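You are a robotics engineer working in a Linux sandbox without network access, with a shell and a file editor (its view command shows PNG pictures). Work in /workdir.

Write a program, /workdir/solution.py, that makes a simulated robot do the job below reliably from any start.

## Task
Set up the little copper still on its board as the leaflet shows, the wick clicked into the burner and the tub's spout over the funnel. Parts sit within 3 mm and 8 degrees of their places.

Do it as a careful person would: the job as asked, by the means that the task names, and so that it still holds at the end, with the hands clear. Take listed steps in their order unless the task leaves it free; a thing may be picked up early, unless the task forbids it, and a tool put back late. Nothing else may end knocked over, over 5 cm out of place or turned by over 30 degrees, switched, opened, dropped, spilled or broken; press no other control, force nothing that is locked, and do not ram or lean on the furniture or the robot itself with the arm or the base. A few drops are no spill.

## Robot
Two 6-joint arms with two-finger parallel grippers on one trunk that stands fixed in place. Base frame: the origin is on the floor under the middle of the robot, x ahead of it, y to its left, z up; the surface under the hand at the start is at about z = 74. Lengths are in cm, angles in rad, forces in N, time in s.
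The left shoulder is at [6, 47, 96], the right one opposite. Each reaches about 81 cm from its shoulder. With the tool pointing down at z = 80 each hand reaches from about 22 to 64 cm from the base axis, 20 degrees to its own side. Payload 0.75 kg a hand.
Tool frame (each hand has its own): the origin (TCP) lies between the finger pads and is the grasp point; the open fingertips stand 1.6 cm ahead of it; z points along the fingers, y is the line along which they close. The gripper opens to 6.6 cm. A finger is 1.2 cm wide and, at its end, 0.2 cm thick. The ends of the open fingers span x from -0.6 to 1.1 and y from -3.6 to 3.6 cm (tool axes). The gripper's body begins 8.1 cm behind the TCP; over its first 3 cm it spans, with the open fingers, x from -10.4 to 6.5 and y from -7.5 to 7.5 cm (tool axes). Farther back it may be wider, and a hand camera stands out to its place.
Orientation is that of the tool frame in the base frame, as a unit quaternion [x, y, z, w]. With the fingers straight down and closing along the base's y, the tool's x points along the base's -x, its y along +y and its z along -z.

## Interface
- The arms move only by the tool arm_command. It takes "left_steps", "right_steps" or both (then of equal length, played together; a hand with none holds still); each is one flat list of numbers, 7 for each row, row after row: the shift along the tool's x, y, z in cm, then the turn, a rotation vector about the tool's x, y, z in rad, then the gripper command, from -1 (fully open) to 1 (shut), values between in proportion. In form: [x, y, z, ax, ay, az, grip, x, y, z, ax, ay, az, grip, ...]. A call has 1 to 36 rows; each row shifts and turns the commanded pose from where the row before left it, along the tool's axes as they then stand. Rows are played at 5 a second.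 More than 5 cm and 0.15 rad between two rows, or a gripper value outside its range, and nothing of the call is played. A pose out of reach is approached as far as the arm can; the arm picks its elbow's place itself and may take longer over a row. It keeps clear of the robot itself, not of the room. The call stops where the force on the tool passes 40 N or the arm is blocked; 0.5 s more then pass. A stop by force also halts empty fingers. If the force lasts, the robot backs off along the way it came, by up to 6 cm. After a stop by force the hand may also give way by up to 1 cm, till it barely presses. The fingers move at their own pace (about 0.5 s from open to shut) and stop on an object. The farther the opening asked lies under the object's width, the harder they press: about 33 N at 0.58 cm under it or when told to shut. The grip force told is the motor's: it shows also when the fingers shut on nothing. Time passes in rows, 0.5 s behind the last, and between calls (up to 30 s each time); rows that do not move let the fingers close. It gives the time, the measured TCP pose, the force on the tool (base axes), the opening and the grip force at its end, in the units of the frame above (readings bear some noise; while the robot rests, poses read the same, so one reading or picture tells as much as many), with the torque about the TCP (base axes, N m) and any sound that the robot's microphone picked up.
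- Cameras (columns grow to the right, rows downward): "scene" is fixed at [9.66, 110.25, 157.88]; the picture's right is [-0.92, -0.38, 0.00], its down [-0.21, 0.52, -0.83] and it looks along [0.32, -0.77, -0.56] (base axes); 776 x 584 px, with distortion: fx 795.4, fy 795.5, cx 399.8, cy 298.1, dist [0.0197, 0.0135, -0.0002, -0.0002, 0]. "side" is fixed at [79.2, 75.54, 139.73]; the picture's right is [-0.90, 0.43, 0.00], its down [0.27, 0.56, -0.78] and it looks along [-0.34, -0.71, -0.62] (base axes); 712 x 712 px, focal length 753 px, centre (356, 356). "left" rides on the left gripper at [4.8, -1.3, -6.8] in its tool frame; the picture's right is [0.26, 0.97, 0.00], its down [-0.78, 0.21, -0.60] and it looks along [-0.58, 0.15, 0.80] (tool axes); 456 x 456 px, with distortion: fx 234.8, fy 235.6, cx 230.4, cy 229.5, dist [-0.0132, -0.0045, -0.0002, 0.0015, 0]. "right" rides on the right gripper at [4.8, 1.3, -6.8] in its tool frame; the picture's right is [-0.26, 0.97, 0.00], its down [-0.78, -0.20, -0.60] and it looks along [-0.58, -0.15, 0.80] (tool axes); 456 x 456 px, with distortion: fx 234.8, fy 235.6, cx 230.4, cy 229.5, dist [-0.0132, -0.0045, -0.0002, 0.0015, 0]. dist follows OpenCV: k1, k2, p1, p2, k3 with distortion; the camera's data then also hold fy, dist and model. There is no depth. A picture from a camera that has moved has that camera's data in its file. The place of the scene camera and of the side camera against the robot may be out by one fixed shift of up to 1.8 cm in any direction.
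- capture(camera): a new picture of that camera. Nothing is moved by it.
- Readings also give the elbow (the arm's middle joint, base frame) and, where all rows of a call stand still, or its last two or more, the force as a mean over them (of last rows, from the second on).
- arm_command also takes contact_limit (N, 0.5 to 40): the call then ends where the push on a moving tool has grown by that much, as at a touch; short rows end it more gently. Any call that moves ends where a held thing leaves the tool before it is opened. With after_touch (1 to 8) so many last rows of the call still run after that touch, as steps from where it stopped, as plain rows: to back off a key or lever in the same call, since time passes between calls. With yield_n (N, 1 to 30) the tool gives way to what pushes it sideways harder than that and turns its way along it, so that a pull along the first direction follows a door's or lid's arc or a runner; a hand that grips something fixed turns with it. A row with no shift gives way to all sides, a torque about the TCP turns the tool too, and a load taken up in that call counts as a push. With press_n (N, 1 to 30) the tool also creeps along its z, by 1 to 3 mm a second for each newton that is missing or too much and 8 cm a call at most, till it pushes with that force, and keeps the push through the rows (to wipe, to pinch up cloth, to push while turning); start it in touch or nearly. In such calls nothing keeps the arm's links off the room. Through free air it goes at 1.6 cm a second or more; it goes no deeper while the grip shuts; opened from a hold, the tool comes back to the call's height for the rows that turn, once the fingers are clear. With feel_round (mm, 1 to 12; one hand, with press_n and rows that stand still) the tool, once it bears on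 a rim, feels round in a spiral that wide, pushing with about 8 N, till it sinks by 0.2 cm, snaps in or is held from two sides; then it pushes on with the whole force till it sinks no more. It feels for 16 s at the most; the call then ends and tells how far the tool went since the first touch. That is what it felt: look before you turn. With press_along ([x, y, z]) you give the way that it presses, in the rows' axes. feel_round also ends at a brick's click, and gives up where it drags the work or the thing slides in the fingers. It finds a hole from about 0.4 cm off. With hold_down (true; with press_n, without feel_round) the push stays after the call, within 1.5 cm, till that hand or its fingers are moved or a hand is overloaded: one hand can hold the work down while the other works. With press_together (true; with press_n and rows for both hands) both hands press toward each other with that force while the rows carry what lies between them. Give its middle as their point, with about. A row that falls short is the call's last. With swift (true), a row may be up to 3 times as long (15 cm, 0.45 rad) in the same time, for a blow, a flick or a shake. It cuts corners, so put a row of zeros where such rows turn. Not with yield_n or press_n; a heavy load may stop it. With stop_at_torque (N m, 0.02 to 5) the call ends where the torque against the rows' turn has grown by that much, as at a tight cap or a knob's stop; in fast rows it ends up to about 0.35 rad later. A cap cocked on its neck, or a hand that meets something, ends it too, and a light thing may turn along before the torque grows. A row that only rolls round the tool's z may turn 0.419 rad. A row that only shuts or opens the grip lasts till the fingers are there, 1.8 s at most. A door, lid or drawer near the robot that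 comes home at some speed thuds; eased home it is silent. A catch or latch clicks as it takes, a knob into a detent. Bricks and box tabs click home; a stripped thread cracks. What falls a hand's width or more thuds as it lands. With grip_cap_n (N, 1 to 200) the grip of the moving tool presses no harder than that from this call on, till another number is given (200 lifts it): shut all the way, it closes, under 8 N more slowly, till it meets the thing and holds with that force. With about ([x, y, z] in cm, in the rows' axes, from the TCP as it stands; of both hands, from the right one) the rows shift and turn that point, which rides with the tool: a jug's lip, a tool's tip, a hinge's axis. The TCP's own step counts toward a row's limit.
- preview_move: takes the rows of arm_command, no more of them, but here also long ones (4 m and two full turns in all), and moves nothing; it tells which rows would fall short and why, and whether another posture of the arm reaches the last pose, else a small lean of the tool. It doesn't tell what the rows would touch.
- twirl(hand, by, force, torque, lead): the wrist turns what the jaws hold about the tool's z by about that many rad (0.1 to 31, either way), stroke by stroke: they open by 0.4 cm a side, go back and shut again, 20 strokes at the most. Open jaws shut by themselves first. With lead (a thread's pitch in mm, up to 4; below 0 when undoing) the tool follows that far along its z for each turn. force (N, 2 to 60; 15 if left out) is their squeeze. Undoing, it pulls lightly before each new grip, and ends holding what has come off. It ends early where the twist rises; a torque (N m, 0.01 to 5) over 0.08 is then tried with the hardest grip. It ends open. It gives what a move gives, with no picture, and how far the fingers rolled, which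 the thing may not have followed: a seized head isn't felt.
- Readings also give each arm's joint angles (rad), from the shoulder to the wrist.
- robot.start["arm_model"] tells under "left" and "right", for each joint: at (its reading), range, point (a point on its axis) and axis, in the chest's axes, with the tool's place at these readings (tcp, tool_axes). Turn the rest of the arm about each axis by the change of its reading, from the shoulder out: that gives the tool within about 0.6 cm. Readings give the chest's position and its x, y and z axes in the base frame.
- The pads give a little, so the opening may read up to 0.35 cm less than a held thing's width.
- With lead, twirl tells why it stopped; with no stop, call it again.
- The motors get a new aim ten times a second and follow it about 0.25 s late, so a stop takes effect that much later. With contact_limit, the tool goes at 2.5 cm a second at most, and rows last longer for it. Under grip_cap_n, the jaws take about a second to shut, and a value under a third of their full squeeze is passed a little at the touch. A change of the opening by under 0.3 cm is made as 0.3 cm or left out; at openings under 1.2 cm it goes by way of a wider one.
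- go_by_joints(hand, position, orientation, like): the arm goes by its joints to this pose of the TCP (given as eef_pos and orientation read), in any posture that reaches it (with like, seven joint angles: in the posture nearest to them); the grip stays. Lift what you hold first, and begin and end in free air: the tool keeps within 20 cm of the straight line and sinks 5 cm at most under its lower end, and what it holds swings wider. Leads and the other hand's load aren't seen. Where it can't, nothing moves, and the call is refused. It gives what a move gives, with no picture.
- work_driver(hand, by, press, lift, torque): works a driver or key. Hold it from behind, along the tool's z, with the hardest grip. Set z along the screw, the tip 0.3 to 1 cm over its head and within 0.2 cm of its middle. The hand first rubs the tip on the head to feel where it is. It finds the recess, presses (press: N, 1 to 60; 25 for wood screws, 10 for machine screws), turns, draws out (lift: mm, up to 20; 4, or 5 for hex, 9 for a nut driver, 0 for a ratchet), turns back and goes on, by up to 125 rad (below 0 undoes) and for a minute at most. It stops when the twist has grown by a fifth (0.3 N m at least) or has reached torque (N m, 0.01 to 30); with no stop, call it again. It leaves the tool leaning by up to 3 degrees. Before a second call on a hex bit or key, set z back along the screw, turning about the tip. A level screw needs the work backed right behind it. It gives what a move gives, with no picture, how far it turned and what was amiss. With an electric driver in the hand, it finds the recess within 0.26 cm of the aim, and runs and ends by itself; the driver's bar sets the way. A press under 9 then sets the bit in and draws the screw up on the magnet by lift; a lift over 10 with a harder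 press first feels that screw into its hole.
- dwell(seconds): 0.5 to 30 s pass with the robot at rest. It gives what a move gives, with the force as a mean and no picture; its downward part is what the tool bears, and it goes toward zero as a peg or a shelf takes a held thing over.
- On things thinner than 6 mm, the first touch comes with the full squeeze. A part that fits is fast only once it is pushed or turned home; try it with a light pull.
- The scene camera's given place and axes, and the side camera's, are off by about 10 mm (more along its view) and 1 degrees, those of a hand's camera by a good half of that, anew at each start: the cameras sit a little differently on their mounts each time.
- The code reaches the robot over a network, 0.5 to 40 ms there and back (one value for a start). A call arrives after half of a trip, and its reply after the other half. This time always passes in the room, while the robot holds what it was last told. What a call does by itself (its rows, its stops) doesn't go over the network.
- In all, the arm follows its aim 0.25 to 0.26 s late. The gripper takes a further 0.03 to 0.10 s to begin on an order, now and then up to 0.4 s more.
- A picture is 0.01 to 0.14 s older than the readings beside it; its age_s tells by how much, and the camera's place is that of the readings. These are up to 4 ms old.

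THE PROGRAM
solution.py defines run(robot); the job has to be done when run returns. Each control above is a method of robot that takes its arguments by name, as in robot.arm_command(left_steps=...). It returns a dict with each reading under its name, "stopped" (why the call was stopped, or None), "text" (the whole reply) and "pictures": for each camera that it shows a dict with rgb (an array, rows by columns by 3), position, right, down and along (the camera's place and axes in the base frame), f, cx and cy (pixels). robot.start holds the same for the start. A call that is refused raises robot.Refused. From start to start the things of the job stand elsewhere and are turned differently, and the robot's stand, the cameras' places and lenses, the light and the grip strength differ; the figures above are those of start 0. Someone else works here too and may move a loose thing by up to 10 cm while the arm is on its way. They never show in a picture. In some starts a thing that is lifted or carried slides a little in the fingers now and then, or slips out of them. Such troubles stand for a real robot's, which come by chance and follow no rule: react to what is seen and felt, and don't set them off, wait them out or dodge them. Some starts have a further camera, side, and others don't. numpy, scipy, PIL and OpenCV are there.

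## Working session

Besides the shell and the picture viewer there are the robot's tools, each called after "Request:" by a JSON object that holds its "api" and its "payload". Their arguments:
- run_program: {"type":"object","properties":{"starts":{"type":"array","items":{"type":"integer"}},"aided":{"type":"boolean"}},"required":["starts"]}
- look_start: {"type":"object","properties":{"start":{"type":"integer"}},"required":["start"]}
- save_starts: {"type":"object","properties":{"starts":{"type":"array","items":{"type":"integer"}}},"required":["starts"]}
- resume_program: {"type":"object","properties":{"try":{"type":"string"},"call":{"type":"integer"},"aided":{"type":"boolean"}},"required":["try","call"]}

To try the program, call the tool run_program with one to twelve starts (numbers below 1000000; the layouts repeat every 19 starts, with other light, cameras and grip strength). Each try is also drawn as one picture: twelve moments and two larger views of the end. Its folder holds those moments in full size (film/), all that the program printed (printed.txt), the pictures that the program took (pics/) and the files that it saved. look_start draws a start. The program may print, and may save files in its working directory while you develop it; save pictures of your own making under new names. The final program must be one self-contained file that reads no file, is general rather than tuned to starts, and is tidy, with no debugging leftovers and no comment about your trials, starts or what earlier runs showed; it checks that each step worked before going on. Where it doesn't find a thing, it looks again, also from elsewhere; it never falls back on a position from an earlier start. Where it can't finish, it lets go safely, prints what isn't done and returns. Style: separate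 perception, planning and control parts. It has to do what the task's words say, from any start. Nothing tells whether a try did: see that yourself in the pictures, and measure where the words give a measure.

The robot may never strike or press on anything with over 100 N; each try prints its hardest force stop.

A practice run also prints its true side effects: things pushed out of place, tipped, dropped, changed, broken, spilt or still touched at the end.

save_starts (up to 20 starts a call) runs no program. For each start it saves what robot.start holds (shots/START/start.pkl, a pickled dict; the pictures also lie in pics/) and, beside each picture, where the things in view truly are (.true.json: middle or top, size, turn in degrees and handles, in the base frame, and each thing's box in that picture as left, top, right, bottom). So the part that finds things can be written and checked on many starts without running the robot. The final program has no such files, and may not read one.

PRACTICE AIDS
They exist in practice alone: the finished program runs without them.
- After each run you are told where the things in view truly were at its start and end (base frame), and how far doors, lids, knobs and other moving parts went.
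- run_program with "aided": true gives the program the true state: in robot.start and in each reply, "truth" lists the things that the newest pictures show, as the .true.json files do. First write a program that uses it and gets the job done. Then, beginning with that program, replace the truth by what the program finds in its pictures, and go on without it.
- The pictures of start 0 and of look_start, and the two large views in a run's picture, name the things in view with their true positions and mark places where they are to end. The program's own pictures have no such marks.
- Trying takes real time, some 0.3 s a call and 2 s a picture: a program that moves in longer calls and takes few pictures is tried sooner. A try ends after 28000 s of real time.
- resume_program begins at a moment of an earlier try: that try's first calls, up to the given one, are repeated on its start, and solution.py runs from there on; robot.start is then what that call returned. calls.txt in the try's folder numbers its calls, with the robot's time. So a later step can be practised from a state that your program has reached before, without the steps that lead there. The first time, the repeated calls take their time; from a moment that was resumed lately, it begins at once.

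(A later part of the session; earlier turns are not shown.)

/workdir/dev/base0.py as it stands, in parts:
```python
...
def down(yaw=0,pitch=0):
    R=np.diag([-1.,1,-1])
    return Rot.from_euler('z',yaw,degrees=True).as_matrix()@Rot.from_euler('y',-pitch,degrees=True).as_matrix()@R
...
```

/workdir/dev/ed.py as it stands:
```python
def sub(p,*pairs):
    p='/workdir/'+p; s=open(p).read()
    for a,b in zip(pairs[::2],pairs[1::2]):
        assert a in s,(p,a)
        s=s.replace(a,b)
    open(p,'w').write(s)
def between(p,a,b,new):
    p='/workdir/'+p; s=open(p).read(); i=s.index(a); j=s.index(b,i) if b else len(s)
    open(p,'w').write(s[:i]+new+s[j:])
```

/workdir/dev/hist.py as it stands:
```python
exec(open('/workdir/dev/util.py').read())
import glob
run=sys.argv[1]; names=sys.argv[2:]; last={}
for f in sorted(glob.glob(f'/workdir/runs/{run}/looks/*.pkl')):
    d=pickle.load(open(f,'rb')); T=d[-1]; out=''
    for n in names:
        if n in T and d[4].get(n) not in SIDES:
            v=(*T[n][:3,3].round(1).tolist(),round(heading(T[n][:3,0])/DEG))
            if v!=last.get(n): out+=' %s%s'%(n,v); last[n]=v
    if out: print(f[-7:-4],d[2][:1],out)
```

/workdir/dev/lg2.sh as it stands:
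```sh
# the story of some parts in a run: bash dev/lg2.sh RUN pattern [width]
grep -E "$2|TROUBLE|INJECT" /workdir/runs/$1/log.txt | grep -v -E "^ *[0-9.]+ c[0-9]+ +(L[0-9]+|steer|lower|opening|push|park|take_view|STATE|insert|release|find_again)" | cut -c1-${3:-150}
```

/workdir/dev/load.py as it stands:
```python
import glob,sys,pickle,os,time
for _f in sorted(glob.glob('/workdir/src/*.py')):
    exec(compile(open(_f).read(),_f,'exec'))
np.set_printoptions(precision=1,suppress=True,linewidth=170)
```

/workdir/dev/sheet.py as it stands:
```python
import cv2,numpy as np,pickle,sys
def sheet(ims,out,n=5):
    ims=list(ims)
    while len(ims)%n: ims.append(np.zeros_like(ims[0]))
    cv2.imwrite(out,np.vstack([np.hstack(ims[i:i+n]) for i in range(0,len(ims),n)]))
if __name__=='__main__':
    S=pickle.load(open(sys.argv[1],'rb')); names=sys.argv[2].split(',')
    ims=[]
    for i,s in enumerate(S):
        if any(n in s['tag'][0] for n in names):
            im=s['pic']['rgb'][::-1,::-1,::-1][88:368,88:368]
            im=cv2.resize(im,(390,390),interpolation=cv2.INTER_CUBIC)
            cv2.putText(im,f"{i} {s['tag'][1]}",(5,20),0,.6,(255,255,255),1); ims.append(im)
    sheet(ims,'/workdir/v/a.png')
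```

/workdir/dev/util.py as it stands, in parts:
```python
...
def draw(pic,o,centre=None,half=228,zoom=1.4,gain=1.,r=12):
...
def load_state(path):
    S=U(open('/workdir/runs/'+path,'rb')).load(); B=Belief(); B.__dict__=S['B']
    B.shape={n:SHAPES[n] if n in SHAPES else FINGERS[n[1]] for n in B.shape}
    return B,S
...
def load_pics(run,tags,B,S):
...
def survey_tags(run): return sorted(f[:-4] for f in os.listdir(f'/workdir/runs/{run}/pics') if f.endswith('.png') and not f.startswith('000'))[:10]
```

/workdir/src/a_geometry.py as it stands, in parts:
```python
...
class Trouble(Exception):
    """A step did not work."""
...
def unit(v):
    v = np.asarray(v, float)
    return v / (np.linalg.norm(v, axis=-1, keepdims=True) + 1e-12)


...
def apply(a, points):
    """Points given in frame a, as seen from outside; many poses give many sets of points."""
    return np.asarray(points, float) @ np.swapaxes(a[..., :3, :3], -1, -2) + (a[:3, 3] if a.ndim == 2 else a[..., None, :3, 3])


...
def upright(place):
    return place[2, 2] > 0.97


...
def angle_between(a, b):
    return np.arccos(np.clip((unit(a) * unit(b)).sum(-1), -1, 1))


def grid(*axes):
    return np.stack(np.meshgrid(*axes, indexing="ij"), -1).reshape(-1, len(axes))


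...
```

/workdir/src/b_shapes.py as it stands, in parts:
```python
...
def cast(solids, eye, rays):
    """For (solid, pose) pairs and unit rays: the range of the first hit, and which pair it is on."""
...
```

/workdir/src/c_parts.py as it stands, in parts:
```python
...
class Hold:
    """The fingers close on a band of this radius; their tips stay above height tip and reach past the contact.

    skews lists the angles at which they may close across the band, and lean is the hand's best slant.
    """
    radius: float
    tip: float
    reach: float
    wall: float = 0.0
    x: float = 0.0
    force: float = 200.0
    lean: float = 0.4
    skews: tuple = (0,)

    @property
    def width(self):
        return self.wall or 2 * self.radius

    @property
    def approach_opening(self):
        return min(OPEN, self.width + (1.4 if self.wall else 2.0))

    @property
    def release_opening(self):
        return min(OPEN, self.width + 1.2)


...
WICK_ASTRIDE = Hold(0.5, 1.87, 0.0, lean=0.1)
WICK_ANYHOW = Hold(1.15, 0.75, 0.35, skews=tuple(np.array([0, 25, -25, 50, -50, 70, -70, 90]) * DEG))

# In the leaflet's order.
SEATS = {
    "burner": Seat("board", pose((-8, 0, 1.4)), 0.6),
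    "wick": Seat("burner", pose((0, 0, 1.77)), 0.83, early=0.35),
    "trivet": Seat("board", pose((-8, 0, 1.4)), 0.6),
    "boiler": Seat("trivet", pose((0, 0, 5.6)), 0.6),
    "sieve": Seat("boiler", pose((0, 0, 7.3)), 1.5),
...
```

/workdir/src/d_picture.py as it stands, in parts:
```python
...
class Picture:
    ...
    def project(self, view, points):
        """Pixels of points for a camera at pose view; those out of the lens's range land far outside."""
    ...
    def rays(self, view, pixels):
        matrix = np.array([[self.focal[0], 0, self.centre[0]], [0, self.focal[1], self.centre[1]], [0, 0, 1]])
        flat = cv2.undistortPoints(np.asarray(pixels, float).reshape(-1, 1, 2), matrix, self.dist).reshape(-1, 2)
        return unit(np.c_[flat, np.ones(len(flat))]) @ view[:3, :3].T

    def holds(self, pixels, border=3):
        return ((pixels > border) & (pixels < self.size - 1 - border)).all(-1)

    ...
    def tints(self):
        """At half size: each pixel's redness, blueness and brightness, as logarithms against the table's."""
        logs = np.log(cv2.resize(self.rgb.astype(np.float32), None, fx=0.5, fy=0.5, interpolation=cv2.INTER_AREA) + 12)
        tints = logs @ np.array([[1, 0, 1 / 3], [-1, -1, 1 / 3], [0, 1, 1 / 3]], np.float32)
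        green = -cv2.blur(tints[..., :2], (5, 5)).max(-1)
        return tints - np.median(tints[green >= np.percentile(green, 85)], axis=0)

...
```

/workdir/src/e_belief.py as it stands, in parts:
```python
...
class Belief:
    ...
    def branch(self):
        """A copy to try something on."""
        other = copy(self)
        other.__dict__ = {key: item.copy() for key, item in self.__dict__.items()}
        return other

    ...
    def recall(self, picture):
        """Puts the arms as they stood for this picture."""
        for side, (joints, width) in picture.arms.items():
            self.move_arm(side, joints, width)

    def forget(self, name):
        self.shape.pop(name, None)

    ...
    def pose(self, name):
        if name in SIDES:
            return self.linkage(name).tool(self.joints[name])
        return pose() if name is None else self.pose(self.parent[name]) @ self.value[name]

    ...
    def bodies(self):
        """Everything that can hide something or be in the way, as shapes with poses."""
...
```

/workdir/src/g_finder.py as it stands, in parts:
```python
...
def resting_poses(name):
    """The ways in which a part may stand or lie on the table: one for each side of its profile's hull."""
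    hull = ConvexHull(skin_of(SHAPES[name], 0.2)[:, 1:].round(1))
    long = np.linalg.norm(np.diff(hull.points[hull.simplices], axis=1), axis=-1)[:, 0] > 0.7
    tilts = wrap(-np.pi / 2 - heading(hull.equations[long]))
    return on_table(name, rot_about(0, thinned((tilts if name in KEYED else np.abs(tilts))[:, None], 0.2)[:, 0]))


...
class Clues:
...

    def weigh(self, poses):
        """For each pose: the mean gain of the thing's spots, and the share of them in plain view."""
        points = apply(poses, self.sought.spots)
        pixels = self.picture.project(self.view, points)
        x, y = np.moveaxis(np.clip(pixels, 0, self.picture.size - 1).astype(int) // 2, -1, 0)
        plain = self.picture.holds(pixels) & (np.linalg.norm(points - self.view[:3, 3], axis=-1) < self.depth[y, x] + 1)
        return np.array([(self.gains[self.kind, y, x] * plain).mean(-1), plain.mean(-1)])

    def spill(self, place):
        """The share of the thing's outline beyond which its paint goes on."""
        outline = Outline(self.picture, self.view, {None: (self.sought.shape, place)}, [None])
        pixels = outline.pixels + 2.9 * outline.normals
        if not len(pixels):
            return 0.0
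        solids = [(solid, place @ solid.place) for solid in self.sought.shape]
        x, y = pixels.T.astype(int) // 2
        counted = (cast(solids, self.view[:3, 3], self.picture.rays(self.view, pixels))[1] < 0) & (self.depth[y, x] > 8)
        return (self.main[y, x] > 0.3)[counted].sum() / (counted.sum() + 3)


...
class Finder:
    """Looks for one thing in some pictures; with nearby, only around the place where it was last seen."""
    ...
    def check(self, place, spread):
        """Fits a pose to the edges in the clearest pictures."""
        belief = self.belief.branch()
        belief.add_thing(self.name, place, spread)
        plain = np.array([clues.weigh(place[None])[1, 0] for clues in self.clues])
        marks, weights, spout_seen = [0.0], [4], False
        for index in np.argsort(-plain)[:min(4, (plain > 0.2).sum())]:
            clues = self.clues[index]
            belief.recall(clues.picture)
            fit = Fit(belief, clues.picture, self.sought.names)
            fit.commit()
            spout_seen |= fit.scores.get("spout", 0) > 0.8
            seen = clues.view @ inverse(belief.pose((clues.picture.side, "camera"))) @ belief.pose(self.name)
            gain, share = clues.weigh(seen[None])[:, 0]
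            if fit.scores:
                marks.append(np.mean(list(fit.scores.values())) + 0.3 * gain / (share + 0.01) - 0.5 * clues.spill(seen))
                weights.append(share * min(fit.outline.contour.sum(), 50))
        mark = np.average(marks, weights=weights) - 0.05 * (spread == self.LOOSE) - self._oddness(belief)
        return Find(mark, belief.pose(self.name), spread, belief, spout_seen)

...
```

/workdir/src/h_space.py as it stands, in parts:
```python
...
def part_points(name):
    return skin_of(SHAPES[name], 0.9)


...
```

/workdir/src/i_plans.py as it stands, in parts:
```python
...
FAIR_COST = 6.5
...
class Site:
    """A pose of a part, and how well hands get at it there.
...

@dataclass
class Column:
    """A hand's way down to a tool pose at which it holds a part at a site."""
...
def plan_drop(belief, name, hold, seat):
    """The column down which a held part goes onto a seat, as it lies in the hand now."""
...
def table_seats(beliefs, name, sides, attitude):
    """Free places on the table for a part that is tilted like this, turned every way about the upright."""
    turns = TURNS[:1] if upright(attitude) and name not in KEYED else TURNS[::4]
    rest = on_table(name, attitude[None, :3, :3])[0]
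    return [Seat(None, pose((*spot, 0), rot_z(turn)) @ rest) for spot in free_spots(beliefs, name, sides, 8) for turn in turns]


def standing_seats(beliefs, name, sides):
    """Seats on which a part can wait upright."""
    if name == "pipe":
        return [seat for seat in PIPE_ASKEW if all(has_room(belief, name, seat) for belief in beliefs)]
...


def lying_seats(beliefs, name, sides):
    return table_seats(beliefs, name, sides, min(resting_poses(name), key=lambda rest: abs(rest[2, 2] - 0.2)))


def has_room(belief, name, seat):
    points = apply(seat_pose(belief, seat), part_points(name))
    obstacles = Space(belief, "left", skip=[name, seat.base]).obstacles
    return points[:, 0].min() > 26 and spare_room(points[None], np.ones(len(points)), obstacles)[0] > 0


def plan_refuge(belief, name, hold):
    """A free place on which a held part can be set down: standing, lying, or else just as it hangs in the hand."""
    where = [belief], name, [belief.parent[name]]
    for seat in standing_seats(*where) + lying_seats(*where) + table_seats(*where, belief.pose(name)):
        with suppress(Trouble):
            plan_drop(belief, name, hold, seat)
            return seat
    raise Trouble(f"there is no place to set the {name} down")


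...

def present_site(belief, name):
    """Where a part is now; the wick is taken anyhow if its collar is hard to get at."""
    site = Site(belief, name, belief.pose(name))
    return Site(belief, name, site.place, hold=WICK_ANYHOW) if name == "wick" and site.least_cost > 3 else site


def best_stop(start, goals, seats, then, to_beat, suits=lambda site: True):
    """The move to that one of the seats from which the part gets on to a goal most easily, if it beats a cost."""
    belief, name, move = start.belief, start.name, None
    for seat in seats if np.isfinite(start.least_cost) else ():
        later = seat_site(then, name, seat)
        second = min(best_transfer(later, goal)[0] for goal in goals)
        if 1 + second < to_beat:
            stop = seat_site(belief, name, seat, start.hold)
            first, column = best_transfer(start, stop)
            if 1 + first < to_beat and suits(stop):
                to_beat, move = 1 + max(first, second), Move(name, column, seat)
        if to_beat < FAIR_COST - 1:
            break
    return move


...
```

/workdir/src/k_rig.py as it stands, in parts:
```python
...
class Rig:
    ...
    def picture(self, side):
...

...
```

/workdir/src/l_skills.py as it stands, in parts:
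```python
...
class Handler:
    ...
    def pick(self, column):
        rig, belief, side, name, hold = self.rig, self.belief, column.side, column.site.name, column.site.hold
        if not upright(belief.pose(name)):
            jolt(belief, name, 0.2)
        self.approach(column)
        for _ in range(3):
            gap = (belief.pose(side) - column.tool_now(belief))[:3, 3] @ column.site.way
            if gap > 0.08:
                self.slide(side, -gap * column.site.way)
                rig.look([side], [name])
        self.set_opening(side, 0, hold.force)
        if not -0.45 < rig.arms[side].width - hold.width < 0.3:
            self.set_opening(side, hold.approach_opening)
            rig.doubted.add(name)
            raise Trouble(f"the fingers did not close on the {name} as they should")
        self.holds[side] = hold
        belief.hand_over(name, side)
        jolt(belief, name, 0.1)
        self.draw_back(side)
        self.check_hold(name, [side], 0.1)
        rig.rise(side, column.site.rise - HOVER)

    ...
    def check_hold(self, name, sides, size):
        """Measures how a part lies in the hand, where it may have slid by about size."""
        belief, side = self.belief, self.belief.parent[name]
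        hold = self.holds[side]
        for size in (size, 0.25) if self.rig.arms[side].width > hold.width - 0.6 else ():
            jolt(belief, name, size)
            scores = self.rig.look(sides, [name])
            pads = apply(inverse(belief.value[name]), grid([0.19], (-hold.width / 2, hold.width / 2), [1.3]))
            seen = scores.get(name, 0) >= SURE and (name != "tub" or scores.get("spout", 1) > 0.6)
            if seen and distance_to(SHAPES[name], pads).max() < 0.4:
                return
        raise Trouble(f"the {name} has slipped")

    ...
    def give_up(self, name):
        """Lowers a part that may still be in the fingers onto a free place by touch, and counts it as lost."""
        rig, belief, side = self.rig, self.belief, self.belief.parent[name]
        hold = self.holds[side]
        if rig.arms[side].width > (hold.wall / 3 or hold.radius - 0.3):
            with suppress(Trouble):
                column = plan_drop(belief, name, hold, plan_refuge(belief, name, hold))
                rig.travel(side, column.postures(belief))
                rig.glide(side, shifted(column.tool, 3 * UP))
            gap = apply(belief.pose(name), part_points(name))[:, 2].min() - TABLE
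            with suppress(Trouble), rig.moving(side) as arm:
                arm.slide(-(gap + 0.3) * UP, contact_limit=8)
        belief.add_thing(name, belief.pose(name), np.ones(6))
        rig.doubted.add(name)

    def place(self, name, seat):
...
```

```bash
cd /workdir && bash dev/lg2.sh 043_start15 "thermometer|funnel|wick" | head -70; python dev/hist.py 043_start15 thermometer funnel | head -40
```

```text
  33.0 c24  found ['thermometer', 'sieve', 'funnel'] 10 {'thermometer': (1.1, [61.9, 5.7, 74.0], 0, 123), 'sieve': (1.07, [34.6, 36.5, 74.0], 0, -42),
  33.0 c24  found ['wick'] 10 {'wick': (0.93, [59.1, 26.5, 74.4], 63, -130)} 11.1s
  73.8 c30   found ['wick'] 2 {'wick': (0.84, [57.9, 24.6, 75.0], 90, 63)} 4.0s
  73.8 c30  pick thermometer col(left [61.44  6.03 77.8 ] lean35 b-36 rise10.5)
  99.8 c50   INJECT thermometer
 101.6 c52   TROUBLE in pick injected slip of the thermometer
 101.6 c52  give_up thermometer
 109.3 c58   found ['thermometer'] 2 {'thermometer': (0.93, [62.2, 5.6, 74.0], 0, -77)} 6.6s
 109.3 c58  pick thermometer col(left [61.81  5.91 77.8 ] lean35 b-37 rise10.5)
 121.5 c64   TROUBLE in pick the thermometer is not where it was believed to be
 131.2 c70   found ['thermometer'] 2 {'thermometer': (0.78, [55.8, 4.9, 74.2], 55, 21)} 9.1s
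 131.2 c70  pick thermometer col(left [57.31  5.73 76.63] lean35 b21 rise10.3)
 166.0 c84  place thermometer seat(None [48.   54.   75.86])
 185.5 c103    TROUBLE in release the thermometer is not where it was believed to be
 185.5 c103   TROUBLE in place the thermometer is not where it was believed to be
 195.7 c108   found ['thermometer'] 2 {'thermometer': (0.72, [50.0, 52.6, 74.2], 53, 8)} 5.1s
 247.9 c157  pick wick col(left [58.47 25.83 76.27] lean0 b62 rise10.5)
 268.1 c171  place wick seat(None [44. 36. 75.])
 284.2 c188    settle wick [-0.13 -0.57  0.12 -0.38 -2.18 -0.65]
 284.2 c188  pick wick col(left [46.4  36.2  75.99] lean30 b-9 rise10.5)
 297.7 c202  place wick seat(burner )
 393.0 c348   TROUBLE in place the wick does not go into its place
 402.9 c355  place wick seat(burner )
 521.0 c521    settle wick [ 0.07 -0.   -0.04  3.1  -2.43  0.02]
 521.0 c521  settle wick [ 0.07 -0.   -0.04 -0.   -0.    0.  ]
 521.0 c521  press_wick
 743.8 c788  pick funnel col(left [29.93 49.08 77.69] lean19 b104 rise10.5)
 762.6 c803   INJECT funnel
 764.4 c805   TROUBLE in pick injected slip of the funnel
 764.4 c805  give_up funnel
 776.5 c812   found ['funnel'] 2 {'funnel': (0.79, [29.9, 49.2, 74.0], 0, -101)} 6.3s
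 776.5 c812  pick funnel col(left [30.05 49.06 77.64] lean19 b128 rise10.5)
 794.4 c826  place funnel seat(flask )
 834.9 c867    settle funnel [ 0.09  0.02  0.12 -0.42 -0.74 -0.  ]
 834.9 c867  settle funnel [ 0.09  0.02  0.    0.   -0.   -0.  ]
 893.4 c919  still_there funnel
1059.1 c1082   INJECT pipe
1060.9 c1084   TROUBLE in pick injected slip of the pipe
1147.8 c1148  pick thermometer col(left [52.14 53.13 76.84] lean10 b12 rise10.3)
1163.4 c1164  place thermometer seat(pipe )
1221.8 c1235    settle thermometer [ 0.34 -0.1   1.02 -1.36 -4.22  0.03]
1221.8 c1235    TROUBLE in release the thermometer does not sit in its place
1221.8 c1235   TROUBLE in place the thermometer does not sit in its place
1221.8 c1235  pick thermometer col(left [ 45.69  20.96 101.79] lean23 b-20 rise3.5)
1224.3 c1237   TROUBLE in pick the thermometer has moved
1224.3 c1237  pick thermometer col(left [ 47.19  22.16 103.07] lean6 b0 rise3.5)
1226.6 c1239   TROUBLE in pick the thermometer is not where it was believed to be
1237.5 c1244   found ['thermometer'] 2 {'thermometer': (0.79, [55.2, 14.2, 77.4], 179, -152)} 3.0s
1259.1 c1249   found ['thermometer'] 2 {'thermometer': (0.99, [54.7, 15.6, 74.0], 0, 125)} 5.8s
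1281.5 c1253   found ['thermometer'] 2 {'thermometer': (0.74, [54.6, 15.9, 74.0], 0, -105)} 8.0s
1303.1 c1256   found ['thermometer'] 1 {'thermometer': (0.96, [54.6, 15.9, 74.0], 0, -66)} 3.1s
001 ['thermometer']  thermometer(30.8, 48.9, 74.0, -19) funnel(62.3, 5.3, 74.0, 145)
008 ['thermometer']  funnel(62.3, 5.1, 74.0, 146)
010 ['thermometer']  funnel(57.3, 4.4, 72.2, 129)
011 ['thermometer']  funnel(57.3, 4.8, 72.3, 125)
016 ['thermometer']  funnel(57.1, 5.1, 73.8, 125)
017 ['thermometer']  funnel(48.3, 55.0, 83.8, -160)
018 ['thermometer']  funnel(47.9, 55.0, 75.6, -159)
019 ['thermometer']  funnel(48.0, 54.9, 74.4, -159)
020 ['thermometer']  funnel(48.0, 54.9, 73.6, -160)
021 ['thermometer']  funnel(48.0, 54.9, 73.2, -160)
023 ['thermometer']  funnel(48.4, 50.4, 72.2, 159)
024 ['thermometer']  funnel(51.6, 52.3, 72.2, 69)
238 ['funnel']  thermometer(30.8, 48.8, 74.0, -19)
243 ['funnel']  thermometer(30.9, 48.8, 76.6, -19)
244 ['flask']  thermometer(45.8, 4.6, 84.2, 175)
246 ['funnel']  thermometer(45.8, 4.7, 83.2, 175)
247 ['funnel']  thermometer(46.0, 4.6, 81.8, 175)
248 ['funnel']  thermometer(45.9, 4.7, 81.2, 175)
249 ['funnel']  thermometer(46.0, 4.6, 81.1, 175)
250 ['funnel']  thermometer(46.0, 4.5, 80.2, 175)
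251 ['funnel']  thermometer(45.9, 4.6, 79.5, 175)
252 ['funnel']  thermometer(45.9, 4.7, 78.6, 176)
346 ['thermometer']  funnel(51.6, 52.2, 74.3, 71)
347 ['pipe']  funnel(46.3, 20.4, 104.0, 0)
349 ['thermometer']  funnel(46.2, 20.4, 103.2, -1)
350 ['thermometer']  funnel(46.3, 20.4, 101.9, -1)
351 ['thermometer']  funnel(46.3, 20.4, 101.4, -2)
352 ['thermometer']  funnel(46.4, 20.5, 101.2, -1)
353 ['thermometer']  funnel(46.4, 20.4, 101.4, -1)
354 ['thermometer']  funnel(46.4, 20.3, 100.6, -2)
355 ['thermometer']  funnel(46.7, 20.1, 100.5, -1)
356 ['thermometer']  funnel(46.6, 20.2, 100.5, -1)
357 ['thermometer']  funnel(46.4, 20.3, 100.4, 1)
358 ['thermometer']  funnel(46.4, 20.6, 103.3, 1)
359 ['thermometer']  funnel(46.5, 20.4, 101.8, 1)
360 ['thermometer']  funnel(46.5, 20.4, 101.5, 1)
361 ['thermometer']  funnel(46.4, 20.3, 100.5, 0)
362 ['thermometer']  funnel(46.6, 20.2, 100.6, 0)
363 ['thermometer']  funnel(46.7, 20.1, 100.5, 0)
364 ['thermometer']  funnel(50.4, 16.7, 83.6, -149)
```

```bash
cd /workdir && cat > dev/t15.py <<'E'
exec(open('/workdir/dev/util.py').read())
run=sys.argv[1]; B,S=load_state(run+'/state_24.pkl'); pics=load_pics(run,survey_tags(run),B,S)
spots=[B.pose(n) for n in ALIKE]
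for n in ALIKE+('wick',): B.forget(n)
ims=[]
for n in ALIKE:
    f=Finder(B,pics,n); print(n,['%.2f'%f.check(pose((*s[:2,3],TABLE)),f.STANDING).mark for s in spots])
for s in (spots[0],spots[2]):
    k=0
    for p in pics:
        b=B.branch(); b.recall(p); c=p.project(b.pose((p.side,'camera')),s[:3,3]+2*UP)
        if p.holds(c[None])[0] and k<6: ims.append(draw(p,None,c,20,5.3,1.2)); k+=1
    while k<6: ims.append(ims[0]*0); k+=1
sheet(ims,'/workdir/v/a.png',6)
E
python dev/t15.py 043_start15; cat src/d_picture.py | sed -n 1,80p
```

```text
thermometer ['1.09', '0.74', '0.83']
sieve ['0.72', '1.06', '0.77']
funnel ['1.09', '0.79', '0.85']

# =====================================================================================
# Perception: pictures, and where a model's edges lie in them
# =====================================================================================

EDGE_COLOURS = np.array([[0.33, 0.33, 0.33], [0.75, -0.75, 0.0], [0.3, 0.3, -0.6]], np.float32)


class Picture:
    def __init__(self, side, data):
        self.side = side
        self.arms = {}
        self.rgb = np.asarray(data["rgb"])
        self.size = np.array(self.rgb.shape[1::-1])
        self.focal = np.array([data["f"], data.get("fy", data["f"])])
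        self.centre = np.array([data["cx"], data["cy"]])
        self.dist = np.array(data.get("dist", np.zeros(5)), float)
        u, _, v = np.linalg.svd(np.c_[data["right"], data["down"], data["along"]])
        self.told = pose(data["position"], u @ v)
        self.contrast = cv2.GaussianBlur(self.rgb.astype(np.float32) @ EDGE_COLOURS.T, (0, 0), 0.5)

    def project(self, view, points):
        """Pixels of points for a camera at pose view; those out of the lens's range land far outside."""
        local = (np.asarray(points) - view[:3, 3]) @ view[:3, :3]
        x, y = np.moveaxis(local[..., :2] / np.maximum(local[..., 2:], 1e-3), -1, 0)
        r2 = x * x + y * y
        k1, k2, p1, p2, k3 = self.dist
        gain = 1 + r2 * (k1 + r2 * (k2 + r2 * k3))
        bent = np.stack([x * gain + 2 * p1 * x * y + p2 * (r2 + 2 * x * x),
                         y * gain + 2 * p2 * x * y + p1 * (r2 + 2 * y * y)], -1)
        return np.where(((r2 < 3) & (local[..., 2] > 0.5))[..., None], bent * self.focal + self.centre, -1e4)

    def rays(self, view, pixels):
        matrix = np.array([[self.focal[0], 0, self.centre[0]], [0, self.focal[1], self.centre[1]], [0, 0, 1]])
        flat = cv2.undistortPoints(np.asarray(pixels, float).reshape(-1, 1, 2), matrix, self.dist).reshape(-1, 2)
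        return unit(np.c_[flat, np.ones(len(flat))]) @ view[:3, :3].T

    def holds(self, pixels, border=3):
        return ((pixels > border) & (pixels < self.size - 1 - border)).all(-1)

    def edge_strength(self, pixels, normals, offsets):
        """The colour's slope across each edge point, at these offsets along its normal."""
        spots = pixels[:, None] + offsets[:, None] * normals[:, None]
        along = normals[:, None, ::-1] * [1, -1]
        slope = 0
        for side in (-1.3, 0, 1.3):
            for sign in (-1, 1):
                at = (spots + side * along + sign * 0.6 * normals[:, None]).astype(np.float32)
                slope = slope + sign * cv2.remap(self.contrast, at, None, cv2.INTER_CUBIC,
                                                 borderMode=cv2.BORDER_REPLICATE)
        return np.linalg.norm(slope, axis=-1) / 3.6

    @cached_property
    def tints(self):
        """At half size: each pixel's redness, blueness and brightness, as logarithms against the table's."""
        logs = np.log(cv2.resize(self.rgb.astype(np.float32), None, fx=0.5, fy=0.5, interpolation=cv2.INTER_AREA) + 12)
        tints = logs @ np.array([[1, 0, 1 / 3], [-1, -1, 1 / 3], [0, 1, 1 / 3]], np.float32)
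        green = -cv2.blur(tints[..., :2], (5, 5)).max(-1)
        return tints - np.median(tints[green >= np.percentile(green, 85)], axis=0)

    @cached_property
    def paints(self):
        """At half size: the log-likelihood of each paint at each pixel."""
        result = {}
        for paint, clusters in PAINTS.items():
            density = sum((1 + (((self.tints - row[:3]) / row[3:]) ** 2).sum(-1) / 8) ** -5.5 / np.prod(row[3:])
                          for row in np.array(clusters, np.float32))
            result[paint] = np.log(density / len(clusters) + 0.02)
        return result

    @cached_property
    def table_top(self):
        """At half size: the convex hull of the table's colour."""
        green = cv2.erode((self.paints["table"] > 5).astype(np.uint8), np.ones((5, 5)))
        return cv2.fillConvexPoly(green, cv2.convexHull(cv2.findNonZero(green)), 1) > 0 if green.any() else green > 0

    @cached_property
    def edge_maps(self):
        """For eight directions of the normal: how clearly an edge runs through each pixel, from 0 to 1."""
        slopes = np.stack([cv2.Sobel(self.contrast, -1, *order) for order in ((1, 0), (0, 1))], -1) / 8
```

View /workdir/v/a.png

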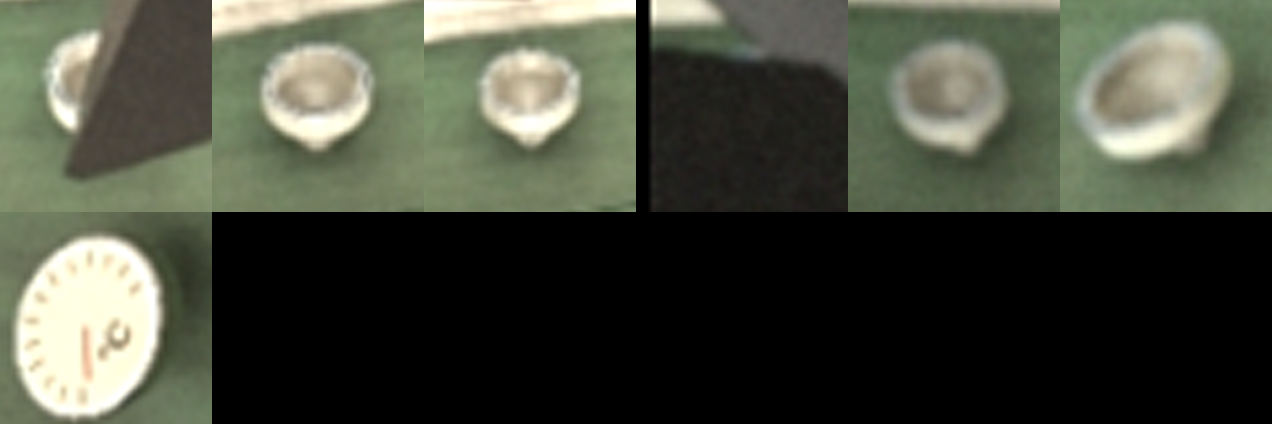

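```bash
cd /workdir && ls -d runs/016_* | wc -l; cat > dev/t16.py <<'E'
exec(open('/workdir/dev/util.py').read())
import glob
def face(B,p,n):
    b=B.branch(); b.recall(p); v=b.pose((p.side,'camera')); P=b.pose(n); top=part_points(n)[:,2].max()
    pts=apply(P,grid((-.7,0,.7),(-.7,0,.7),[top])); eye=v[:3,3]; px=p.project(v,pts); rays=pts-eye
    solids=[(s,pl@s.place) for k,(sh,pl) in b.bodies().items() if k!=(p.side,'palm') and k!=n for s in sh]
    wide=apply(P,grid((-2,0,2),(-2,0,2),[top]))-eye
    if not p.holds(px).all() or (cast(solids,eye,unit(wide))[0]<np.linalg.norm(wide,axis=1)).any(): return None
    x,y=px.T.astype(int)//2; return np.median(p.tints[y,x,2]),-unit(rays[4])@P[:3,2]
for r in sorted(glob.glob('/workdir/runs/0[34]*_start*/state_2[0-9].pkl')):
    run=r.split('/')[-2]
    try: B,S=load_state(run+'/'+r.split('/')[-1]); pics=load_pics(run,survey_tags(run),B,S)
    except Exception as e: continue
    print(run,*['%s %s'%(n[:3],' '.join('%.2f'%f[0] for f in [face(B,p,n) for p in pics] if f)) +' |' for n in ('thermometer','funnel') if n in B.shape],flush=True)
E
timeout 560 python dev/t16.py
```

```text
10
031_start12 the 0.71 0.76 | fun 0.33 0.34 0.31 0.39 0.28 |
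031_start17 the 0.74 0.72 0.73 | fun 0.03 0.26 0.29 0.40 |
031_start2 the 0.92 0.87 0.79 0.77 | fun 0.30 0.27 0.25 0.27 0.20 |
031_start7 the 0.77 0.70 0.81 0.82 | fun 0.30 0.28 0.36 0.22 |
032_start10 the 0.81 | fun 0.30 0.33 0.28 0.23 0.35 |
032_start11 the 0.78 0.82 | fun 0.29 0.17 0.36 |
032_start16 the 0.81 0.77 0.85 0.76 | fun 0.32 0.36 0.25 0.30 0.33 0.22 0.26 |
032_start3 the 0.76 0.80 0.84 0.84 | fun 0.17 0.32 0.36 0.20 0.41 |
037_start0 the 0.70 0.78 0.80 0.74 | fun 0.24 0.35 0.34 0.33 |
037_start11 the 0.78 0.75 | fun 0.25 0.22 0.35 0.21 |
037_start16 the 0.83 0.78 0.76 0.76 | fun 0.24 0.34 0.32 0.32 0.22 |
037_start4 the 0.76 0.75 0.79 | fun 0.25 0.25 0.31 |
040_start1 the 0.68 0.68 0.81 | fun 0.22 0.13 0.21 |
040_start5 the 0.85 0.80 0.85 | fun 0.38 0.26 0.30 |
040_start6 the 0.73 0.74 0.77 0.68 0.74 | fun 0.19 0.16 0.31 0.23 0.30 |
040_start8 the 0.72 | fun 0.26 0.23 0.21 |
042_start222 the 0.77 0.77 0.81 | fun 0.19 0.38 0.15 0.18 |
042_start223 the 0.84 0.81 0.83 | fun 0.17 0.19 0.37 0.43 |
042_start224 the 0.70 | fun 0.30 0.29 0.34 0.29 |
042_start227 the 0.83 0.83 | fun 0.31 0.29 0.17 |
043_start13 the 0.69 0.83 0.85 | fun 0.12 0.29 0.33 0.37 0.37 0.23 |
043_start15 the 0.35 0.30 0.33 0.23 | fun 0.72 |
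043_start2 the 0.91 0.85 0.81 0.84 | fun 0.31 0.35 0.41 0.30 0.27 0.22 |
043_start9 the 0.79 0.80 0.78 | fun 0.21 0.18 0.17 0.25 0.08 |
```

```bash
cd /workdir && awk '$1>=284 && $1<=345' runs/043_start15/log.txt | cut -c1-170 | head -90
```

```text
 284.2 c188    settle wick [-0.13 -0.57  0.12 -0.38 -2.18 -0.65]
 284.2 c188  STATE 188 ['wick']
 284.2 c188  pick wick col(left [46.4  36.2  75.99] lean30 b-9 rise10.5)
 287.0 c190   L55 l wick=92 moved [-0.04  0.02 -0.  ] | hol94 boa94 bur79 boi90 tri93 the69 sie59 fun71 w4.02
 288.4 c192   L56 l wick=85 moved [ 0.01  0.01 -0.  ] | boa95 tri93 the56 sie52 w4.02
 289.6 c194   L57 l wick=81 moved [ 0.01  0.   -0.  ] | boa96 tri92 sie56 w4.02
 290.8 c196   L58 l wick=83 moved [-0.01  0.   -0.01] | boa97 tri92 w4.02
 292.4 c198   L59 l wick=87 moved [-0.   -0.   -0.01] | boa94 tri94 w4.02
 293.5 c199   opening 0.00 -> 1.80
 295.9 c201   L60 l wick=83 inhand [-0.06  0.05  0.13] | boa96 tri92 sie68 w1.80
 297.7 c202  place wick seat(burner )
 297.7 c202   park right
 308.0 c204   take_view right [46.03 24.44 78.02] ['wick', 'burner']
 312.9 c207   L61 rl burner=84 moved [0.01 0.01 0.01] | hol93 pip86 boi92 tri91 the83 sie76 wic85 boa94 w1.80
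 312.9 c209   L62 rl wick=87 inhand [-0.01  0.    0.06] | hol92 pip86 boa94 bur87 boi90 tri90 the77 sie70 fun66 w1.80
 312.9 c209   insert wick seat(burner ) ['right', 'left'] [ 0.01  0.05 -0.  ]
 314.9 c212    L63 rl wick=89 inhand [-0.04 -0.    0.06] | hol94 pip84 boa86 bur95 boi93 tri91 the71 sie55 fun71 w1.80
 314.9 c212    steer h3.33 lack [-0.05  0.04  0.07] tilt [-0.   0.2 -0. ] doubt 0.07  F [-7.  8.  3.]
 316.2 c215    L64 rl wick=90 inhand [-0.02  0.    0.04] | hol94 pip85 boa85 bur96 boi90 tri89 the74 sie51 fun69 w1.80
 316.2 c215    steer h2.13 lack [-0.04 -0.03  0.11] tilt [-0.2 -0.1 -0. ] doubt 0.06  F [ 1. -0.  3.]
 322.2 c222    L65 rl wick=89 inhand [-0.01  0.    0.02] | hol90 pip88 boa85 bur96 boi89 tri90 the72 sie67 fun74 w1.80
 322.2 c222    steer h1.63 lack [-0.01  0.03  0.16] tilt [-0.1 -0.2 -0. ] doubt 0.05  F [ 3. -3.  0.]
 324.0 c225    L66 rl wick=88 inhand [-0.01 -0.02  0.03] | hol94 pip84 boa85 bur95 boi92 tri90 the87 sie66 fun85 w1.80
 324.0 c225    lower h0.35 lack [ 0.04 -0.   -0.49] tilt [0.1 0.3 0. ] doubt 0.07  F [-6.  4. 10.]
 325.2 c228    L67 rl wick=90 inhand [-0.01 -0.02  0.04] | hol94 pip83 boa86 bur96 boi92 tri91 the85 sie61 fun86 w1.80
 325.2 c228    lower h0.35 lack [-0.01 -0.01 -0.48] tilt [0.5 0.9 0. ] doubt 0.07  F [-10.   8.  15.]
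 326.4 c231    L68 rl wick=91 inhand [-0.01 -0.    0.02] | hol94 pip85 boa86 bur96 boi93 tri90 the91 sie62 fun81 w1.80
 326.4 c231    lower h0.35 lack [-0.05 -0.02 -0.48] tilt [0.7 1.2 0. ] doubt 0.07  F [-10.   8.  17.]
 326.4 c231   insert wick seat(burner ) ['right', 'left'] [0. 0. 0.]
 328.0 c234    L69 rl wick=92 inhand [-0.01  0.    0.02] | hol94 pip84 boa87 bur95 boi92 tri90 the69 sie61 fun73 w1.80
 328.0 c234    steer h3.33 lack [ 0.01 -0.03  0.26] tilt [-0.4 -0.3 -0. ] doubt 0.06  F [ 1. -0. -6.]
 330.5 c238    L70 rl wick=92 inhand [-0.01  0.    0.01] | hol91 pip84 boa85 bur98 boi89 tri89 the75 sie52 fun68 w1.80
 330.5 c238    steer h2.13 lack [-0.06 -0.03 -0.02] tilt [-0.4 -0.4 -0. ] doubt 0.06  F [ 1. -2.  2.]
 333.1 c242    L71 rl wick=92 inhand [ 0.  0. -0.] | hol91 pip87 boa85 bur96 boi86 tri90 the74 sie63 fun77 w1.80
 333.1 c242    steer h1.63 lack [-0.    0.    0.05] tilt [-0.4 -0.5 -0. ] doubt 0.05  F [ 2. -2.  2.]
 334.9 c245    L72 rl wick=91 inhand [-0.  0.  0.] | hol95 pip82 boa87 bur96 boi94 tri91 the89 sie64 fun86 w1.80
 334.9 c245    lower h0.35 lack [ 0.1  -0.07 -0.5 ] tilt [-0.6 -0.5 -0. ] doubt 0.07  F [-9.  7. 13.]
 336.2 c248    L73 rl wick=92 inhand [-0. -0.  0.] | hol94 pip86 boa85 bur95 boi94 tri90 the85 sie61 fun83 w1.80
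 336.2 c248    lower h0.35 lack [ 0.08 -0.05 -0.51] tilt [-0.8 -0.2 -0. ] doubt 0.07  F [-12.  12.  17.]
 337.7 c251    L74 rl wick=92 inhand [-0.01 -0.    0.01] | hol95 pip85 boa87 bur93 boi93 tri92 the83 sie67 fun85 w1.80
 337.7 c251    lower h0.35 lack [ 0.05 -0.03 -0.51] tilt [-0.8 -0.2 -0. ] doubt 0.08  F [-13.  10.  21.]
 337.7 c251   insert wick seat(burner ) ['right', 'left'] [0.1 0.  0. ]
 339.3 c254    L75 rl wick=93 inhand [-0.  0.  0.] | hol94 pip85 boa85 bur94 boi91 tri90 the76 w1.80
 339.3 c254    steer h3.33 lack [-0.01  0.01  0.19] tilt [-1.  -0.7 -0. ] doubt 0.06  F [ 7. -9. -6.]
 340.6 c257    L76 rl wick=91 inhand [-0. -0.  0.] | hol93 pip85 boa85 bur96 boi93 tri89 the81 fun77 w1.80
 340.6 c257    steer h2.13 lack [-0.05  0.03 -0.14] tilt [ 0.3 -0.1  0. ] doubt 0.06  F [ 1. -2.  2.]
```

```bash
cd /workdir && python dev/see.py 043_start15 65 68 74 half=50 n=4 raw=0 && cp v/a.png v/b.png; python dev/see.py 043_start15 65 68 half=50 n=4 raw=2; python dev/hist.py 043_start15 wick burner | sed -n '12,40p' | cut -c1-110
```

```text
093 ['wick']  burner(46.6, 24.2, 75.4, -179)
094 ['wick']  burner(46.6, 24.2, 75.4, -178)
095 ['wick']  burner(46.5, 24.1, 75.4, -177)
101 ['wick']  burner(46.5, 24.1, 75.4, -176)
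103 ['wick']  burner(46.5, 24.1, 75.4, -175)
112 ['wick']  burner(46.5, 24.1, 75.4, -174)
119 ['wick']  burner(46.5, 24.1, 75.4, -173)
126 ['wick']  burner(46.5, 24.1, 75.4, -172)
140 ['wick']  burner(46.5, 24.1, 75.4, -171)
145 ['wick']  burner(46.4, 24.1, 75.4, -171)
146 ['wick']  burner(46.4, 24.1, 75.4, -170)
147 ['wick']  wick(46.3, 24.2, 77.2, 180) burner(46.4, 24.1, 75.4, -169)
153 ['trivet']  wick(46.4, 24.2, 77.1, -178) burner(46.4, 24.2, 75.4, -166)
```

View /workdir/v/a.png

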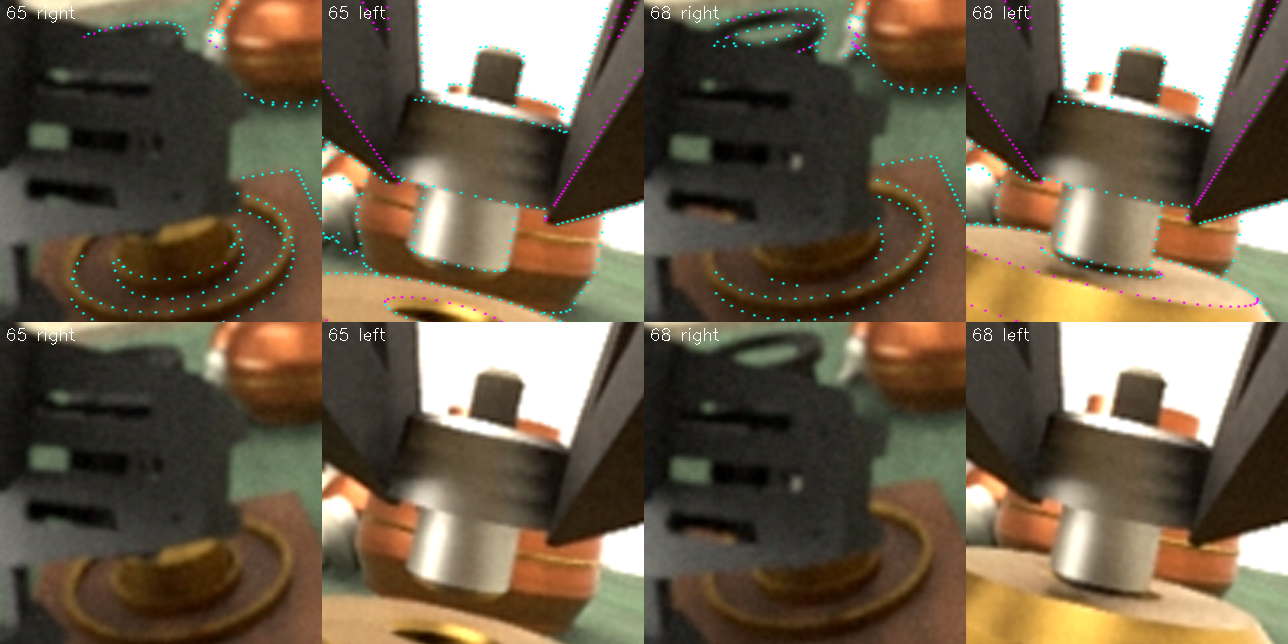

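```bash
cd /workdir && python - <<'E'
exec(open('dev/ed.py').read())
# A: face brightness
sub('src/g_finder.py','''    def spill(self, place):''','''    def wrong_face(self, place):
        """How clearly the top's middle speaks against the thing: the dial is white, the funnel's hollow is dull."""
        sign = {"thermometer": 1, "funnel": -1}.get(self.sought.names[0], 0)
        points = apply(place, grid((-0.7, 0, 0.7), (-0.7, 0, 0.7), [3.2]))
        x, y, plain = self._pixels(points)
        if place[2, 2] < 0.9 or not plain.all() or unit(self.view[:3, 3] - points[4])[2] < 0.4:
            return 0.0
        return np.clip(sign * (0.55 - np.median(self.picture.tints[y, x, 2])) / 0.15, 0, 1)

    def spill(self, place):''',
'''    def weigh(self, poses):
        """For each pose: the mean gain of the thing's spots, and the share of them in plain view."""
        points = apply(poses, self.sought.spots)
        pixels = self.picture.project(self.view, points)
        x, y = np.moveaxis(np.clip(pixels, 0, self.picture.size - 1).astype(int) // 2, -1, 0)
        plain = self.picture.holds(pixels) & (np.linalg.norm(points - self.view[:3, 3], axis=-1) < self.depth[y, x] + 1)
''','''    def _pixels(self, points):
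        """Where points lie in the picture at half size, and whether they are in plain view."""
        pixels = self.picture.project(self.view, points)
        x, y = np.moveaxis(np.clip(pixels, 0, self.picture.size - 1).astype(int) // 2, -1, 0)
        in_front = np.linalg.norm(points - self.view[:3, 3], axis=-1) < self.depth[y, x] + 1
        return x, y, self.picture.holds(pixels) & in_front

    def weigh(self, poses):
        """For each pose: the mean gain of the thing's spots, and the share of them in plain view."""
        x, y, plain = self._pixels(apply(poses, self.sought.spots))
''',
'''                marks.append(np.mean(list(fit.scores.values())) + 0.3 * gain / (share + 0.01) - 0.5 * clues.spill(seen))
''','''                marks.append(np.mean(list(fit.scores.values())) + 0.3 * gain / (share + 0.01)
                             - 0.5 * clues.spill(seen) - 0.3 * clues.wrong_face(seen))
''')
# B: anyhow holds
sub('src/c_parts.py','''    skews lists the angles at which they may close across the band, and lean is the hand's best slant.
''','''    skews lists the angles at which they may close across the band, lean is the hand's best slant,
    and play is how much narrower than the band the hold may turn out.
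''','''    skews: tuple = (0,)
''','''    skews: tuple = (0,)
    play: float = 0.45
''','''WICK_ANYHOW = Hold(1.15, 0.75, 0.35, skews=tuple(np.array([0, 25, -25, 50, -50, 70, -70, 90]) * DEG))
''','''
# Holds for small parts that lie where the proper one cannot be had.
SKEWS = tuple(np.array([0, 25, -25, 50, -50, 70, -70, 90]) * DEG)
ANYHOW = {"wick": Hold(1.15, 0.75, 0.35, skews=SKEWS),
          "funnel": Hold(2.2, 1.2, 0.8, force=10.0, skews=SKEWS, play=3.9),
          "thermometer": Hold(2.2, 1.4, 0.8, force=10.0, skews=SKEWS, play=3.9)}
''')
between('src/i_plans.py','def present_site(','def best_stop(','''def present_site(belief, name):
    """Where a part is now; a small one that lies awkwardly is taken anyhow."""
    site = Site(belief, name, belief.pose(name))
    if name in ANYHOW and site.least_cost > (3 if name == "wick" else 2 * FAIR_COST) and not upright(site.place):
        return Site(belief, name, site.place, hold=ANYHOW[name])
    return site


''')
sub('src/l_skills.py','if not -0.45 < rig.arms[side].width - hold.width < 0.3:','if not -hold.play < rig.arms[side].width - hold.width < 0.3:',
'''        hold = self.holds[side]
        for size in (size, 0.25) if self.rig.arms[side].width > hold.width - 0.6 else ():''','''        hold, width = self.holds[side], self.rig.arms[side].width
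        for size in (size, 0.25) if width > hold.width - hold.play - 0.15 else ():''',
'grid([0.19], (-hold.width / 2, hold.width / 2), [1.3])','grid([0.19], (-width / 2 - 0.08, width / 2 + 0.08), [1.3])',
'''        if rig.arms[side].width > (hold.wall / 3 or hold.radius - 0.3):
            with suppress(Trouble):
                column = plan_drop(belief, name, hold, plan_refuge(belief, name, hold))''','''        if rig.arms[side].width > (hold.wall / 3 or min(hold.radius - 0.3, hold.width - hold.play)):
            with suppress(Trouble):
                column = plan_drop(belief, name, hold, plan_refuge(belief, name, hold, blind=True))''')
between('src/i_plans.py','def lying_seats(','def has_room(','''def lying_seats(beliefs, name, sides):
    """Seats on which a part lies on its side; aslant, where it rolls less, unless it has to come from upside down."""
    rise = 0.2 if name == "wick" or beliefs[0].pose(name)[2, 2] < -0.3 else 0.5
    return table_seats(beliefs, name, sides, min(resting_poses(name), key=lambda rest: abs(rest[2, 2] - rise)))


''')
between('src/i_plans.py','def plan_refuge(','@dataclass\nclass Move','''def plan_refuge(belief, name, hold, blind=False):
    """A free place for a held part: standing, lying, or just as it hangs in the hand, which is all that works blind."""
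    where = [belief], name, [belief.parent[name]]
    for seat in ([] if blind else standing_seats(*where) + lying_seats(*where)) + table_seats(*where, belief.pose(name)):
        with suppress(Trouble):
            plan_drop(belief, name, hold, seat)
            return seat
    raise Trouble(f"there is no place to set the {name} down")


''')
E
python dev/t15.py 043_start15; python - <<'E'
exec(open('/workdir/dev/see.py').read().split("if __name__")[0])
for n in SEATS:
    rise=.5; print(n,int(angle_between(min(resting_poses(n),key=lambda r:abs(r[2,2]-rise))[:3,2],UP)/DEG),end='; ')
E
```

```text
thermometer ['0.80', '0.64', '0.83']
sieve ['0.72', '1.06', '0.77']
funnel ['1.09', '0.69', '0.58']
burner 90; wick 63; trivet 90; boiler 68; sieve 0; helmet 56; flask 90; funnel 56; pillar 88; tub 90; coil 0; pipe 68; thermometer 54; 
```

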